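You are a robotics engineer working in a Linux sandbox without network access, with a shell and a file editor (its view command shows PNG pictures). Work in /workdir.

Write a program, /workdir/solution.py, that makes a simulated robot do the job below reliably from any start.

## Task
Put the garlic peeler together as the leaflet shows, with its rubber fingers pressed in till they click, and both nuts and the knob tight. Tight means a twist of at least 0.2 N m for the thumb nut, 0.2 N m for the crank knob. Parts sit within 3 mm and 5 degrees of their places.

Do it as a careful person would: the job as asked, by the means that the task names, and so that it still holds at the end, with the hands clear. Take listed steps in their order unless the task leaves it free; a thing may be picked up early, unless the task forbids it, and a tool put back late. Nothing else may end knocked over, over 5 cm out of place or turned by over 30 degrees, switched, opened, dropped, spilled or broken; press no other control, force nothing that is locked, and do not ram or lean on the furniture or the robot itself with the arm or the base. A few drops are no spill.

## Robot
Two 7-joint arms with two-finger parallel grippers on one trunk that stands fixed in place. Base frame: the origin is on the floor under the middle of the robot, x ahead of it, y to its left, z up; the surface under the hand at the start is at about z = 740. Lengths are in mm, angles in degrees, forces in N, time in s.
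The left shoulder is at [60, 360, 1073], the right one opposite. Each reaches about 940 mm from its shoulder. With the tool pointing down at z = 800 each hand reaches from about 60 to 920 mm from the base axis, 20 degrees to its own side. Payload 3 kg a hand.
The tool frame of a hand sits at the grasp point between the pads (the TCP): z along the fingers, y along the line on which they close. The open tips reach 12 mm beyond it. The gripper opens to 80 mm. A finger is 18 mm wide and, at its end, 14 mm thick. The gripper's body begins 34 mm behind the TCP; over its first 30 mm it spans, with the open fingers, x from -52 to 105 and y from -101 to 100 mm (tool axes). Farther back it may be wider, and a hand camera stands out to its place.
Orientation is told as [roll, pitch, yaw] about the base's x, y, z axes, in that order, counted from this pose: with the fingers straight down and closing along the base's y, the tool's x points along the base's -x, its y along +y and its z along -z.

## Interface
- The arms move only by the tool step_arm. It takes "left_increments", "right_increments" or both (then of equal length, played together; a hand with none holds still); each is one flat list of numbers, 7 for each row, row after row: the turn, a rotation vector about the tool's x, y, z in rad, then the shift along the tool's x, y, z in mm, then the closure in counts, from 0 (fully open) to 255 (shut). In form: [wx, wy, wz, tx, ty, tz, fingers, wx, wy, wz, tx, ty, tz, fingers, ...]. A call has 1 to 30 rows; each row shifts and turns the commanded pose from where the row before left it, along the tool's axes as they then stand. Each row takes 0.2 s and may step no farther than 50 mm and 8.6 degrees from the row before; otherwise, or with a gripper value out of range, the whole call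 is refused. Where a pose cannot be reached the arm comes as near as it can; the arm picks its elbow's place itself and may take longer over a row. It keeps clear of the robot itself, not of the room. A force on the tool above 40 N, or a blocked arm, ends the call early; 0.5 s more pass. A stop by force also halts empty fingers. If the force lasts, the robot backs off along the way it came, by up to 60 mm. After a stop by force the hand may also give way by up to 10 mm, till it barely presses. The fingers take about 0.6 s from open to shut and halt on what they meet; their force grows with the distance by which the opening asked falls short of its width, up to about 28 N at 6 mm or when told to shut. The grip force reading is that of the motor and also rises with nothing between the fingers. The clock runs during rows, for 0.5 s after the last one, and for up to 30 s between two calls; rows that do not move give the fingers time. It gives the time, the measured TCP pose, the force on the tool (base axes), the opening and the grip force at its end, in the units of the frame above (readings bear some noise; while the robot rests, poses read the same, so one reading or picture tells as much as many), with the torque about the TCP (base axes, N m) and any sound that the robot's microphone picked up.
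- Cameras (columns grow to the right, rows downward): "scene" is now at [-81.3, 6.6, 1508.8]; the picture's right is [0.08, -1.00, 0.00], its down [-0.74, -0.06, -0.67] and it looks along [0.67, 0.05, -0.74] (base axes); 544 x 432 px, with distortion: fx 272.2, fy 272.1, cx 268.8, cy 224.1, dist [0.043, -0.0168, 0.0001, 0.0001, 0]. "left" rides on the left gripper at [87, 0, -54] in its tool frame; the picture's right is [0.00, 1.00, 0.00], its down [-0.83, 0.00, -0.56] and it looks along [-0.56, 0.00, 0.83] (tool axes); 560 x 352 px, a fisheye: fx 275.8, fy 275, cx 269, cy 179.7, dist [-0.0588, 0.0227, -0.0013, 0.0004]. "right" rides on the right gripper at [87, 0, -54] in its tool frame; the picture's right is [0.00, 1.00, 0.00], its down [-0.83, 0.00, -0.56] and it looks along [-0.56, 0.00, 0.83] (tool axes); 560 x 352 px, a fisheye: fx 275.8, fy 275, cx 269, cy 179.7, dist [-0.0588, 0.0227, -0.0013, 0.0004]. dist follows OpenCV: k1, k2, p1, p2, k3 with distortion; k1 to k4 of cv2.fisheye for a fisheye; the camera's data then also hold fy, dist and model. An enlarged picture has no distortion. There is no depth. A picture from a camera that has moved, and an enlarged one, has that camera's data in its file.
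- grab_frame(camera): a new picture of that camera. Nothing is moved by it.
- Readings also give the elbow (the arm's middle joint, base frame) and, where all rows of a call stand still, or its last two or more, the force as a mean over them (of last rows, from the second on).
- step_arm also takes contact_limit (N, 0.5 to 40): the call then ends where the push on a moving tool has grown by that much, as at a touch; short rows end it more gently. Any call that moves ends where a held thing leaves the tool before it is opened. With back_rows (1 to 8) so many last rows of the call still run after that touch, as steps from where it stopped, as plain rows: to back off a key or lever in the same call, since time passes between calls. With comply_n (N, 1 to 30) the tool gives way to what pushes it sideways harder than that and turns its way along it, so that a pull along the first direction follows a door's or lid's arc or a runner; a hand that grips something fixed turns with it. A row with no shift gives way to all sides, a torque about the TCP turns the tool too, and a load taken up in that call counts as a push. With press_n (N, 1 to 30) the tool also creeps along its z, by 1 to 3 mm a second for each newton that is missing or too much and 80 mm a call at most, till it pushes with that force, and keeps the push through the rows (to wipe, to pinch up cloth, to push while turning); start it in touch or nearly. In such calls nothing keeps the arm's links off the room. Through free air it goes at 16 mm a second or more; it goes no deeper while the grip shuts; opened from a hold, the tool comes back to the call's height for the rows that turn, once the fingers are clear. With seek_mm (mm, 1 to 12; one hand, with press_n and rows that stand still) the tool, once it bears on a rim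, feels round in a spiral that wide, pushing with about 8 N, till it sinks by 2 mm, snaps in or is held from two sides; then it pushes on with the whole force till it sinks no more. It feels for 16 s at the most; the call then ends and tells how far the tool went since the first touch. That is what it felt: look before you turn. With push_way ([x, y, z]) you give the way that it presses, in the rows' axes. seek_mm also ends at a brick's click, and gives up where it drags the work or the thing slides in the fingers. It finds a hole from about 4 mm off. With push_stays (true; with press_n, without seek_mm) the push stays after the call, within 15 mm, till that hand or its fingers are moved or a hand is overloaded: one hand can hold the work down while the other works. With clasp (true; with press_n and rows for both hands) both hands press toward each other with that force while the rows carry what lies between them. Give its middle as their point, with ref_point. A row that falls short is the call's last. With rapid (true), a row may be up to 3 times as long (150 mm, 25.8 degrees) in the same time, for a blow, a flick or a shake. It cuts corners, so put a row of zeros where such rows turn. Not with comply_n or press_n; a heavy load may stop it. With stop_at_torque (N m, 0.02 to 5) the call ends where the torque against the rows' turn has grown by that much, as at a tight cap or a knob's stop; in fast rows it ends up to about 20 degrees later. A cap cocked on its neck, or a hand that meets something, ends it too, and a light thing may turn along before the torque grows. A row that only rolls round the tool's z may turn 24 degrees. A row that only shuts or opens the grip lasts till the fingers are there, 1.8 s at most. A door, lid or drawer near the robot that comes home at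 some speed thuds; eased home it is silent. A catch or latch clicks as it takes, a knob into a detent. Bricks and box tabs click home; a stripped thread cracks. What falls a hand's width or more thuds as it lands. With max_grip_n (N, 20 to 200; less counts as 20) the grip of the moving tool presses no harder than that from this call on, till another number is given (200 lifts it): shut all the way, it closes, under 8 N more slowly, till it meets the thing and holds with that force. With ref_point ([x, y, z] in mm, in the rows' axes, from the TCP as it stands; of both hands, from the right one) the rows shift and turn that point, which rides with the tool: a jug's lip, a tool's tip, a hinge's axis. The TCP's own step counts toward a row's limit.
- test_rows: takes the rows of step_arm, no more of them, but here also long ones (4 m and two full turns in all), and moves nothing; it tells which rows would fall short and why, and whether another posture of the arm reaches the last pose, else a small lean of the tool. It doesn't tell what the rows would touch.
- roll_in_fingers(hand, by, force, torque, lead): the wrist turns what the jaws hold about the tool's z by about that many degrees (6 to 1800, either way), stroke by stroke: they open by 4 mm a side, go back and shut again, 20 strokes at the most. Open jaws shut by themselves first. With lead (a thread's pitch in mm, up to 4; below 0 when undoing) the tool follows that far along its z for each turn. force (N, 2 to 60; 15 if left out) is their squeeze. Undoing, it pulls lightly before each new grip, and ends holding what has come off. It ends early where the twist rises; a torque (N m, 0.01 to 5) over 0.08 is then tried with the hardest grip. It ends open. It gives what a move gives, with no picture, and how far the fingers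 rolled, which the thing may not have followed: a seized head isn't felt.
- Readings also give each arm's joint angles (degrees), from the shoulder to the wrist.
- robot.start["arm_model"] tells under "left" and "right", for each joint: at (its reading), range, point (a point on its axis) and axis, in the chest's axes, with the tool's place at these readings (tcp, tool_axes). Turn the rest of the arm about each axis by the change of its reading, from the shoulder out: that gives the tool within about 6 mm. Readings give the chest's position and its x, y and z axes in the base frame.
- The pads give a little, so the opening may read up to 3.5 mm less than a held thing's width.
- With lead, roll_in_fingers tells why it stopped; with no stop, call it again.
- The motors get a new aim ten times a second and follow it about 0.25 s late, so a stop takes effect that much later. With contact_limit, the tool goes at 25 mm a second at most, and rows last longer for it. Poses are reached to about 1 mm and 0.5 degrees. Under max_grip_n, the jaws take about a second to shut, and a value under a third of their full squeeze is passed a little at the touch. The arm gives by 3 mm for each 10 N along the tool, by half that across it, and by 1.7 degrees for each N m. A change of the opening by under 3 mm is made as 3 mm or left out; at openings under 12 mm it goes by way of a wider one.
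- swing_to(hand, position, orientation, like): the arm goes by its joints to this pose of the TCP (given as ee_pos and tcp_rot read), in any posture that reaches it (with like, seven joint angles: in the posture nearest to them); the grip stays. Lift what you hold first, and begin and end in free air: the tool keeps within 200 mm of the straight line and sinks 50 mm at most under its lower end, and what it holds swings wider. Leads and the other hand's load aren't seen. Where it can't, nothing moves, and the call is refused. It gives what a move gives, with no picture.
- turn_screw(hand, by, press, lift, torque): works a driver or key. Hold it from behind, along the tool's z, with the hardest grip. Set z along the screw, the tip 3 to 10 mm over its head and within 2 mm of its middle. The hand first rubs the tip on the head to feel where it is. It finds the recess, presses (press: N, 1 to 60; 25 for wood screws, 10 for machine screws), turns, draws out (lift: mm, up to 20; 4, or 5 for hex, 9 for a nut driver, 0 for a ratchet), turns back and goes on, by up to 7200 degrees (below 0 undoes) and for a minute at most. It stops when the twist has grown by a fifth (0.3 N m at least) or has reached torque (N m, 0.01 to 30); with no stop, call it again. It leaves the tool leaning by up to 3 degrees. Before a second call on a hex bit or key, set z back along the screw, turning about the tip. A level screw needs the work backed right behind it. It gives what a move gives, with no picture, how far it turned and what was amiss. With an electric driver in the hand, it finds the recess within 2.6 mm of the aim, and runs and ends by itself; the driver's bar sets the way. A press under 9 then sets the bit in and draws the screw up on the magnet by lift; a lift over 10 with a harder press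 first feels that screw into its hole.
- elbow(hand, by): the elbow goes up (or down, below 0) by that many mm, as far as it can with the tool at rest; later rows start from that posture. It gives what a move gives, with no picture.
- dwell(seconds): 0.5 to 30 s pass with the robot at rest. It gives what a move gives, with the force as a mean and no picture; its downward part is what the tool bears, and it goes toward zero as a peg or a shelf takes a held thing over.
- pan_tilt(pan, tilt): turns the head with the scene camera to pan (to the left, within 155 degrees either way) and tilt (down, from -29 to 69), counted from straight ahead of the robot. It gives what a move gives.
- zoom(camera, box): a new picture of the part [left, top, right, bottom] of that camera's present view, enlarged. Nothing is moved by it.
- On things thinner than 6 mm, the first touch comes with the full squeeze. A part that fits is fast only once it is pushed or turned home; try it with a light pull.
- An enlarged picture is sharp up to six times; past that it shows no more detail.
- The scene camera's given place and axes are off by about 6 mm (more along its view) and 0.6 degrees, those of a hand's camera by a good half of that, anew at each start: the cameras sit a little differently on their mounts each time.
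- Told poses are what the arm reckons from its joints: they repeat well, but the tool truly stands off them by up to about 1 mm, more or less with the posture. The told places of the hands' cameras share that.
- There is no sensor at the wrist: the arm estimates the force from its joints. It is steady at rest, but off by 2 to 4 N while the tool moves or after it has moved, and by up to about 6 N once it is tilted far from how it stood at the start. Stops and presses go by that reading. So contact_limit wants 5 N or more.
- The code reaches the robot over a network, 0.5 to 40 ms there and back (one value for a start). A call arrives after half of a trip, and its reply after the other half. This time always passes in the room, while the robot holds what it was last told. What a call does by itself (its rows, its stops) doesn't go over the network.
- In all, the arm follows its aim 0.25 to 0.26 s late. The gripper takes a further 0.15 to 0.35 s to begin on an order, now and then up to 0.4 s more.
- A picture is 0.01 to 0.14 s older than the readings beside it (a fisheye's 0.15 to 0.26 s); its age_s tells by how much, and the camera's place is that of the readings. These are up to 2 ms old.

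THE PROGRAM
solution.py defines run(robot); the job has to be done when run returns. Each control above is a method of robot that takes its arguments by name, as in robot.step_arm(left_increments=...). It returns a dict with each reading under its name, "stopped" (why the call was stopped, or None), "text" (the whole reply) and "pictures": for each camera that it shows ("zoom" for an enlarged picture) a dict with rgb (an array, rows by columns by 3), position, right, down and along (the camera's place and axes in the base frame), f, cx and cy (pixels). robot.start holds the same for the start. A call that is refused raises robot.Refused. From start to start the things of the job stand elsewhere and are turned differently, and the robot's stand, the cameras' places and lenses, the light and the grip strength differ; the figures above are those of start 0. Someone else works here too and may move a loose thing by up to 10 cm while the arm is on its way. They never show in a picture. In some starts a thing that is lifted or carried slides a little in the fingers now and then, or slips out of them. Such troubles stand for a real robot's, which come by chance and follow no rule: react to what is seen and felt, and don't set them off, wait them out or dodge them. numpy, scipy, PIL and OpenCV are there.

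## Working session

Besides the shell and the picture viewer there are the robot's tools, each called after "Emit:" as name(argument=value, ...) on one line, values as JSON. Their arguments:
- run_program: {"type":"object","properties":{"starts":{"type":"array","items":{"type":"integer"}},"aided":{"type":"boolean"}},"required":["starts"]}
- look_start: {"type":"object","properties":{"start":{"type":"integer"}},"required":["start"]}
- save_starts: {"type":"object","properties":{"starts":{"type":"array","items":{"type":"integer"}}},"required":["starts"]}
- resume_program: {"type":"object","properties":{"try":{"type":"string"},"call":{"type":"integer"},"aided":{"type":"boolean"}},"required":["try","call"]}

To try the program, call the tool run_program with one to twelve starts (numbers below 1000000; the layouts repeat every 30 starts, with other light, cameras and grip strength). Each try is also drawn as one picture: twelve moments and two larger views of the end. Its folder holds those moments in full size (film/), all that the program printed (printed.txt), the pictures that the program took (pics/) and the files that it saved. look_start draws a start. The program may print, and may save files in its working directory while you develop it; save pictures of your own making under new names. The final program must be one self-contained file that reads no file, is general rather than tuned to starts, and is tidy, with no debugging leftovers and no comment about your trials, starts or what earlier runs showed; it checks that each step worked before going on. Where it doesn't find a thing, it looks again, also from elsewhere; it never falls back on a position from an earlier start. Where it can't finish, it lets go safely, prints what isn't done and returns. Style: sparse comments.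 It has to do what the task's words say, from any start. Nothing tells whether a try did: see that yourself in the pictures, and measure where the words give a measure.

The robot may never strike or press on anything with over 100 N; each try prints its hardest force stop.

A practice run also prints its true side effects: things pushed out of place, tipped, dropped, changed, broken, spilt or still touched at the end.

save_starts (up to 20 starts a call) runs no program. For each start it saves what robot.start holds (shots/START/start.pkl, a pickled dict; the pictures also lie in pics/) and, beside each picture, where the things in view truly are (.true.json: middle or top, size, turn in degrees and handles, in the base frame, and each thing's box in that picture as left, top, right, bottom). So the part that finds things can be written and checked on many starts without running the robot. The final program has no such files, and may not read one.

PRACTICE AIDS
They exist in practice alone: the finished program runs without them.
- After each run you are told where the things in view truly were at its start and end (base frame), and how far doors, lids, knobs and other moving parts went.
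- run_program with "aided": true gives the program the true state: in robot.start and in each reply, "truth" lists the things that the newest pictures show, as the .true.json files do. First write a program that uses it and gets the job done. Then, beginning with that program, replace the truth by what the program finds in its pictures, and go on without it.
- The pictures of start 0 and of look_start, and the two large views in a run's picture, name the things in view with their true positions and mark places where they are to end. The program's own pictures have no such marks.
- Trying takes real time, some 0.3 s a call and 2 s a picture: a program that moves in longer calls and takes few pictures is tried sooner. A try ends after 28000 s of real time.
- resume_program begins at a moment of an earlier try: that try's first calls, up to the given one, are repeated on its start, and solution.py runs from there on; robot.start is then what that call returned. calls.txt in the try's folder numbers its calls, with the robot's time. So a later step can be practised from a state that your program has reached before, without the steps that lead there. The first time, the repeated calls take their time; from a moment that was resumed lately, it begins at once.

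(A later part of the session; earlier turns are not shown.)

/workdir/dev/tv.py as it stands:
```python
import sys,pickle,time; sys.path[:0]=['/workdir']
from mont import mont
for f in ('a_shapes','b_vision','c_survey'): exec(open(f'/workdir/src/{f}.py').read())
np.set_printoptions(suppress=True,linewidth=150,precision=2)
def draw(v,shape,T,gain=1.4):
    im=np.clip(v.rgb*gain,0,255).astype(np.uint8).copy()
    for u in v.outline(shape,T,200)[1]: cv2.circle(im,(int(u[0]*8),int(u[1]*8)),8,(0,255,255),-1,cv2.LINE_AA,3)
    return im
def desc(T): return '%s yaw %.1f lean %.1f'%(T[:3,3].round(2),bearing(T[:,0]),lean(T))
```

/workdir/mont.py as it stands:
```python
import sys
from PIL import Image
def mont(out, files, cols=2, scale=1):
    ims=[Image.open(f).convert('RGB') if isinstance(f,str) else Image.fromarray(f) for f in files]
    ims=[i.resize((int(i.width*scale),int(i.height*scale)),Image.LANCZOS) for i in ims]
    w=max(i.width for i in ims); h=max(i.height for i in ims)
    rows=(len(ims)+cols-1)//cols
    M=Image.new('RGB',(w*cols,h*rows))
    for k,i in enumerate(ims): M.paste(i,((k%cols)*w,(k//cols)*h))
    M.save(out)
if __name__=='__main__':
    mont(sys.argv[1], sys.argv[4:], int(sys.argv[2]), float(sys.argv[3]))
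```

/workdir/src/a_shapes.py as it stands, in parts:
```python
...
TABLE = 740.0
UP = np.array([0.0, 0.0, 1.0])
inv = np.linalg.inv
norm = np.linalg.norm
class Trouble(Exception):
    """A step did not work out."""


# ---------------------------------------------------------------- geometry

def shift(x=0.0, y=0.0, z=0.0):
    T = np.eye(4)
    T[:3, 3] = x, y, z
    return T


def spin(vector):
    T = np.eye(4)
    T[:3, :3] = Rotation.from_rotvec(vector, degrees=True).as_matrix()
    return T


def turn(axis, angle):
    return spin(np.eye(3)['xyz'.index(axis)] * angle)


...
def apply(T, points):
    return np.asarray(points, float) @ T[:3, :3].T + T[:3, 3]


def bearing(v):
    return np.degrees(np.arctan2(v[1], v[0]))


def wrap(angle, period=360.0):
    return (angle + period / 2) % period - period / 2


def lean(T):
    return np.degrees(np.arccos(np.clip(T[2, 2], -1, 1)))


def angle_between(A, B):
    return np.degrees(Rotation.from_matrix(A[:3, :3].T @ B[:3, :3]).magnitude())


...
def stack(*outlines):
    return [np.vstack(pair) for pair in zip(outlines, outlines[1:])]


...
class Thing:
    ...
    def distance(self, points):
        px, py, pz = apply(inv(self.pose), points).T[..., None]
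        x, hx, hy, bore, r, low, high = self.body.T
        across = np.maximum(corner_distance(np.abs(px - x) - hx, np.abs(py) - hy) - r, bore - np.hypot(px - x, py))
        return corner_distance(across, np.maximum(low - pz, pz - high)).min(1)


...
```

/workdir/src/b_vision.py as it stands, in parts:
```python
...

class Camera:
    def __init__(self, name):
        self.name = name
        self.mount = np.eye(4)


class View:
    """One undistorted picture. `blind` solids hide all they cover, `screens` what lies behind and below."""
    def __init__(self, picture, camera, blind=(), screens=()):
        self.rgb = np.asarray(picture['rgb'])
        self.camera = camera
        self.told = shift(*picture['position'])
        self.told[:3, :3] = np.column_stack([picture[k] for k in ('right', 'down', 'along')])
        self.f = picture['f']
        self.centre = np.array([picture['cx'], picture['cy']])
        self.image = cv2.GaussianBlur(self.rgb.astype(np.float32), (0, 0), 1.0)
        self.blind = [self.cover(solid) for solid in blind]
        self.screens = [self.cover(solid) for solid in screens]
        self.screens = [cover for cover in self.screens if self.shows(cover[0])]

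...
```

```bash
cd /workdir && cat > src/d_arm.py <<'E'


# ---------------------------------------------------------------- moving

def facing(yaw, pitch=0.0, roll=0.0):
    return turn('z', yaw) @ turn('y', pitch) @ turn('x', roll) @ np.diag([-1.0, 1.0, -1.0, 1.0])


def crust(low, high, step):
    axes = [np.linspace(a, b, int((b - a) / step) + 2) for a, b in zip(low, high)]
    grid = np.stack(np.meshgrid(*axes), -1).reshape(-1, 3)
    return grid[((grid == low) | (grid == high)).any(1)]


PALM = np.vstack([crust((-22, -101, -64), (22, 101, -34), 7), crust((-32, -101, -100), (32, 101, -64), 9),
                  crust((-53, -19, -88), (-22, 19, -39), 7), crust((22, -24, -90), (105, 24, -34), 7),
                  crust((-50, -95, -160), (50, 95, -100), 14), crust((-60, -60, -300), (60, 60, -160), 25)])
JAW = np.vstack([crust((-9, 0, -8), (9, 14, 12), 4), crust((-10.5, 0, -34), (10.5, 24, -12), 5)])


def jaws(opening):
    return [(JAW + (0, opening / 2, 0)) * (1, side, 1) for side in (1, -1)]


def camera_pose(picture):
    T = shift(*picture['position'])
    T[:3, :3] = np.column_stack([picture[k] for k in ('right', 'down', 'along')])
    return T


class Cell:
    """The robot and what is known of the table before it."""

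    def __init__(self, robot):
        self.robot = robot
        self.reading = robot.start
        self.things = []
        self.scene = Camera('scene')
        self.arms = [Arm(self, 'left'), Arm(self, 'right')]

    def call(self, control, **arguments):
        self.reading = getattr(self.robot, control)(**arguments)
        return self.reading

    def zoom(self, camera, low, high):
        reply = self.robot.zoom(camera=camera.name, box=[float(v) for v in (*low, *high)])
        return reply['pictures']['zoom']

    def all(self, kind):
        return [thing for thing in self.things if thing.kind == kind]

    def gap(self, points, ignore=()):
        """The distance from the points to the nearest thing, up to 30."""
        gap = 30.0
        for thing in self.things:
            if thing not in ignore:
                near = points[np.square(points - thing.place).sum(1) < (thing.radius + gap) ** 2]
                gap = min(gap, thing.distance(near).min()) if len(near) else gap
        return gap

    def clearance(self, tool, opening, ignore=(), gripped=None):
        palm, tips = apply(tool, PALM), apply(tool, np.vstack(jaws(opening)))
        if tips[:, 2].min() < TABLE + 0.5:
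            return -1.0
        return min(self.gap(palm, ignore) - 2, palm[:, 2].min() - TABLE, self.gap(tips, (*ignore, gripped)))


class Arm:
    def __init__(self, cell, side):
        self.cell, self.side = cell, side
        self.sign = 1 if side == 'left' else -1
        start = cell.robot.start
        model = start['arm_model'][side]
        self.lens = start['pictures'][side]
        self.camera = Camera(side)
        self.eyes = [inv(self.pose) @ camera_pose(self.lens)]
        self.zero, self.limits, self.axes = (np.array(model[k], float) for k in ('at', 'range', 'axis'))
        self.pivots = np.array(model['point']) + start['chest position']
        self.home = self.aim = self.pose
        self.counts = 0
        self.load = self.hold = None
        self.parked = False

    def read(self, name):
        return self.cell.reading[f'{self.side}_{name}']

    @property
    def pose(self):
        roll, pitch, yaw = self.read('tcp_rot')
        return shift(*self.read('ee_pos')) @ facing(yaw, pitch, roll)

    @property
    def width(self):
        return self.read('grip_width')

    @property
    def other(self):
        return self.cell.arms[self.side == 'left']

    @property
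    def eye(self):
        return np.mean(self.eyes, 0)

    def coordinates(self, T):
        """Radius and azimuth from the shoulder, height, tilt, and the wrist's twist from mid-range."""
        x, y, _ = T[:3, 3] - self.pivots[0]
        axis = np.cross(T[:3, 2], UP)
        tilt = axis / max(norm(axis), 1e-9) * (180 - lean(T))
        azimuth = bearing((x, y))
        twist = wrap(bearing(-(spin(-tilt) @ T)[:3, 0]) - azimuth + 45 * self.sign)
        return np.array([np.hypot(x, y), azimuth, T[2, 3], tilt[0], tilt[1], twist])

    def from_coordinates(self, c):
        x, y, _ = self.pivots[0] + turn('z', c[1])[:3, 0] * c[0]
        return shift(x, y, c[2]) @ spin([c[3], c[4], 0]) @ facing(c[5] + c[1] - 45 * self.sign)

    def strain(self, goal):
        """How near its limits the arm is in a pose: 0 at ease, infinite out of reach."""
        radius, azimuth, _, _, _, twist = self.coordinates(goal)
        if abs(twist) > 155 or norm(apply(goal, (0, 0, -207)) - self.pivots[0]) > 815:
            return np.inf
        q = np.array([-self.sign * azimuth, (radius - 520) / 6, 0, 200 - radius / 6, 0, 55, self.sign * twist - 45])
        weights = np.array([1, 1, 0.1, 1, 1, 1, 1])
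        for _ in range(16):
            T, axes, pivots = np.eye(4), [], []
            for angle, axis, pivot in zip(q - self.zero, self.axes, self.pivots):
                axes.append(T[:3, :3] @ axis)
                pivots.append(apply(T, pivot))
                T = T @ shift(*pivot) @ spin(axis * angle) @ shift(*-pivot)
            T = T @ self.home
            error = np.r_[goal[:3, 3] - T[:3, 3], 200 * Rotation.from_matrix(goal[:3, :3] @ T[:3, :3].T).as_rotvec()]
            if norm(error) < 1:
                room = np.abs(self.limits.T - q).min(0) - (0, 0, 0, 30, 0, 0, 0) * np.array(q[3] < 90)
                return np.sum(np.square(np.maximum(0, 1 - room / 35))) + 0.2 * (twist / 150) ** 2
            J = np.vstack([np.cross(axes, T[:3, 3] - pivots).T, 200 * np.transpose(axes)])
            step = np.degrees(weights * (J.T @ np.linalg.solve(J * weights @ J.T + 30 * np.eye(6), error)))
            q = np.clip(q + step / max(1, np.abs(step).max() / 25), self.limits[:, 0] + 5, self.limits[:, 1] - 5)
        return np.inf

    def play(self, poses, rest=0, **options):
        """Runs through the poses; tells whether it got to the end."""
        self.parked = False
        poses = list(poses)
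        poses += [poses[-1] if poses else self.aim] * rest
        for k in range(0, len(poses), 30):
            rows = []
            for T in poses[k:k + 30]:
                step, self.aim = inv(self.aim) @ T, T
                rows += [*Rotation.from_matrix(step[:3, :3]).as_rotvec(), *step[:3, 3], self.counts]
            reply = self.cell.call('step_arm', **{self.side + '_increments': [float(v) for v in rows]}, **options)
            if reply['stopped']:
                self.aim = self.pose
                self.check_load()
                return False
        self.check_load()
        return True

    def check_load(self):
        if self.load and self.width < WIDTHS[self.load.kind] / 2:
            thing, self.load = self.load, None
            raise Lost(thing, 'slipped out of the fingers')

    def arc(self, start, goal, stride):
        a, b = self.coordinates(start), self.coordinates(goal)
        d = b - a
        length = np.hypot(norm(d[[0, 2]]), np.radians(d[1]) * max(a[0], b[0]))
        count = int(max(length / stride, np.hypot(norm(d[3:5]), d[1] + d[5]) / 7.5)) + 1
        return [self.from_coordinates(a + d * (k + 1) / count) for k in range(count)]

    def slide(self, way, stride=20.0, rest=2, **options):
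        count = int(norm(way) / stride) + 1
        return self.play([shift(*np.multiply(way, (k + 1) / count)) @ self.aim for k in range(count)], rest, **options)

    def glide(self, goal, stride=20.0, rest=3, **options):
        self.aim = self.pose
        return self.play(self.arc(self.aim, goal, stride), rest, **options)

    def trim(self, goal, point=(0, 0, 0)):
        """Works off what the joints' friction leaves of the way to the goal."""
        for _ in range(4):
            error = apply(goal, point) - apply(self.pose, point)
            if norm(error[:2]) < 0.25 and abs(error[2]) < 0.7:
                return
            self.slide(error * 0.9)

    def room(self, tool):
        ignore = [self.load] if self.load else []
        gap = self.cell.clearance(tool, self.width, ignore)
        if self.load:
            points = apply(tool @ self.hold, self.load.cloud)
            gap = min(gap, self.cell.gap(points, ignore), points[:, 2].min() - TABLE)
        return gap

    def travel(self, goal):
        """Goes to the goal by the lowest way that is clear."""
        start = self.aim = self.pose
        top = max(start[2, 3], goal[2, 3])
        routes = [[goal]]
        for height in np.arange(top, 1130, 30):
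            a, b = shift(z=height - start[2, 3]) @ start, shift(z=height - goal[2, 3]) @ goal
            routes += [[a, b, goal], [a, shift(x=-100) @ a, shift(x=-100) @ b, b, goal]]
        for route in routes:
            legs = list(zip([start] + route, route))
            checked = legs if len(legs) == 1 else legs[1:-1]
            need = min(14, 0.7 * self.room(checked[0][0]), 0.7 * self.room(checked[-1][1]))
            if (need > 6 or len(legs) == 1) and all(self.room(T) > max(need, 3)
                                                    for a, b in checked for T in self.arc(a, b, 20)):
                break
        else:
            raise Trouble(f'the {self.side} arm has no clear way')
        path = []
        for a, b in legs:
            if norm(a - b) > 0.01:
                path += self.arc(a, b, 36 if self.load else 46) + [b]
        if not self.play(path, 3):
            raise Trouble(f'the {self.side} arm was stopped on its way: {self.cell.reading["stopped"]}')
        for attempt in range(3):
            if norm(self.pose[:3, 3] - goal[:3, 3]) < 3 and angle_between(self.pose, goal) < 1.5:
                return
            self.glide(goal)
        raise Trouble(f'the {self.side} arm falls short')

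    def park(self):
        if not self.parked:
            self.travel(shift(250, 700 * self.sign, 1100) @ facing(30 * self.sign))
            self.parked = True

    def open(self, opening, wait=True):
        self.load = None
        self.counts = int(round(255 * (1 - opening / 80)))
        if wait:
            self.play([], 1)

    def shut(self):
        self.counts = 255
        self.play([], 1)
        self.play([], 2)

    def view(self, picture, tool, subject):
        blind = [apply(tool, jaw) for jaw in jaws(self.width)]
        if self.load and self.load is not subject:
            blind += [apply(tool @ self.hold, solid) for solid in self.load.solids]
        if not self.other.parked:
            blind += [apply(self.other.pose, jaw) for jaw in jaws(self.other.width)]
        screens = [apply(tool @ self.hold if thing is self.load else thing.pose, solid) for thing in self.cell.things
                   if thing.kind != 'leaflet' and (thing is subject or not self.load or subject is not self.load)
                   for solid in thing.solids if thing is not subject or not thing.shape.solids]
        return View(picture, self.camera, blind, screens)

    def preview(self, tool, subject):
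        right, down, along, position = (tool @ self.eye)[:3].T
        picture = dict(rgb=np.zeros((70, 130, 3)), position=position, right=right, down=down, along=along,
                       f=44.0, cx=65.0, cy=35.0)
        return self.view(picture, tool, subject)

    def look(self, points, margin, subject):
        """An enlarged picture of the points."""
        lens = self.lens
        v = apply(inv(self.pose @ self.eye), points)
        r = np.maximum(norm(v[:, :2], axis=1), 1e-6)
        theta = np.minimum(np.arctan2(r, v[:, 2]), 1.3)
        bent = theta * np.polyval([*lens['dist'][::-1], 1], theta ** 2)
        uv = (lens['cx'], lens['cy']) + lens['f'] * v[:, :2] * (bent / r)[:, None]
        size = np.array(lens['rgb'].shape[1::-1])
        uv = np.clip(uv, (50, 0), size - (50, 0))
        half = max(47, np.ptp(uv, axis=0).max() / 2 + margin * lens['f'] / norm(v, axis=1).mean())
        half = np.minimum(half, size / 2 - (50, 0))
        middle = np.clip((uv.min(0) + uv.max(0)) / 2, half, size - half)
        picture = self.cell.zoom(self.camera, middle - half, middle + half)
        self.eyes.append(inv(self.pose) @ camera_pose(picture))
        tool = camera_pose(picture) @ inv(self.eye)
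        return self.view(picture, tool, subject), tool
E
python - <<'E'
s=open('/workdir/src/d_arm.py').read()
a=s.index('def camera_pose'); b=s.index('class Cell')
cp=s[a:b]; s=s[:a]+s[b:]
open('/workdir/src/d_arm.py','w').write(s)
v=open('/workdir/src/b_vision.py').read()
v=v.replace('class Camera:',cp+'class Camera:').replace("""        self.told = shift(*picture['position'])
        self.told[:3, :3] = np.column_stack([picture[k] for k in ('right', 'down', 'along')])
""","""        self.told = camera_pose(picture)
""")
open('/workdir/src/b_vision.py','w').write(v)
s=open('/workdir/src/a_shapes.py').read()
s=s.replace('''    """A step did not work out."""
''','''    """A step did not work out."""


class Lost(Trouble):
    """A thing is not where it was."""

    def __init__(self, thing, what):
        super().__init__(f'the {thing.kind} {what}')
        self.thing = thing
''')
open('/workdir/src/a_shapes.py','w').write(s)
E
cat > /tmp/k.py <<'E'
exec(open('/workdir/dev/tv.py').read()); exec(open('/workdir/src/d_arm.py').read())
class R: start=pickle.load(open('shots/0/start.pkl','rb'))
c=Cell(R())
for a in c.arms:
    print(a.side,a.coordinates(a.pose),a.strain(a.pose),norm(a.from_coordinates(a.coordinates(a.pose))-a.pose))
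    s=a.sign;t=time.time()
    print([round(a.strain(shift(60+r,360*s,800)@facing(0)),2) for r in range(200,860,40)],time.time()-t)
    print([round(a.strain(shift(60+r,360*s,1000)@facing(0)),2) for r in range(200,860,40)])
    print([round(a.strain(shift(600,360*s,800)@facing(y*s)),2) for y in range(-210,140,20)])
    print([round(a.strain(shift(x,y,870)@facing(-90*s,-45)),2) for x in (400,470,540) for y in(-100,0,100)])
    print([round(a.strain(shift(640,100*s,830)@facing(y*s,45)),2) for y in range(-210,140,20)])
    print(a.strain(shift(250, 700 * s, 1100) @ facing(30 * s)))
E
python /tmp/k.py | sed 's/np.float64//g; s/[()]//g'
```

```text
left [ 464.53  -20.82 1037.8     0.1     0.1    65.72] 0.03839063851709913 6.36304363743448e-14
[inf, inf, inf, 0.75, 0.45, 0.23, 0.08, 0.02, 0.02, 0.02, 0.02, 0.02, 0.02, 0.02, 0.03, 0.87, inf] 0.01971292495727539
[inf, inf, inf, 0.54, 0.31, 0.14, 0.04, 0.02, 0.02, 0.02, 0.02, 0.02, 0.02, 0.02, 0.08, inf, inf]
[inf, 0.39, 0.14, 0.1, 0.06, 0.04, 0.02, 0.01, 0.0, 0.0, 0.01, 0.03, 0.05, 0.08, 0.12, 0.19, inf, inf]
[0.0, 0.01, 0.15, 0.0, 0.0, 0.01, 0.0, 0.0, 0.0]
[inf, inf, 0.09, 0.06, 0.03, 0.01, 0.0, 0.02, 0.39, 1.48, 0.97, 0.22, 0.09, 0.13, 0.17, inf, inf, inf]
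0.018218329328543687
right [ 562.95   10.68 1050.5     0.     -0.    -55.58] 0.027456199426484175 2.1036785676895892e-16
[inf, inf, inf, 0.75, 0.46, 0.23, 0.08, 0.02, 0.02, 0.02, 0.02, 0.02, 0.02, 0.02, 0.03, 0.85, inf] 0.019095659255981445
[inf, inf, inf, 0.54, 0.31, 0.14, 0.04, 0.02, 0.02, 0.02, 0.02, 0.02, 0.02, 0.02, 0.08, inf, inf]
[inf, 0.39, 0.14, 0.1, 0.06, 0.04, 0.02, 0.01, 0.0, 0.0, 0.01, 0.03, 0.05, 0.08, 0.12, 0.19, 0.77, inf]
[0.15, 0.01, 0.0, 0.01, 0.0, 0.0, 0.0, 0.0, 0.0]
[inf, inf, 0.09, 0.06, 0.03, 0.01, 0.0, 0.01, 0.38, 1.43, 0.95, 0.22, 0.09, 0.13, 0.17, inf, inf, inf]
0.01819266948043064
```

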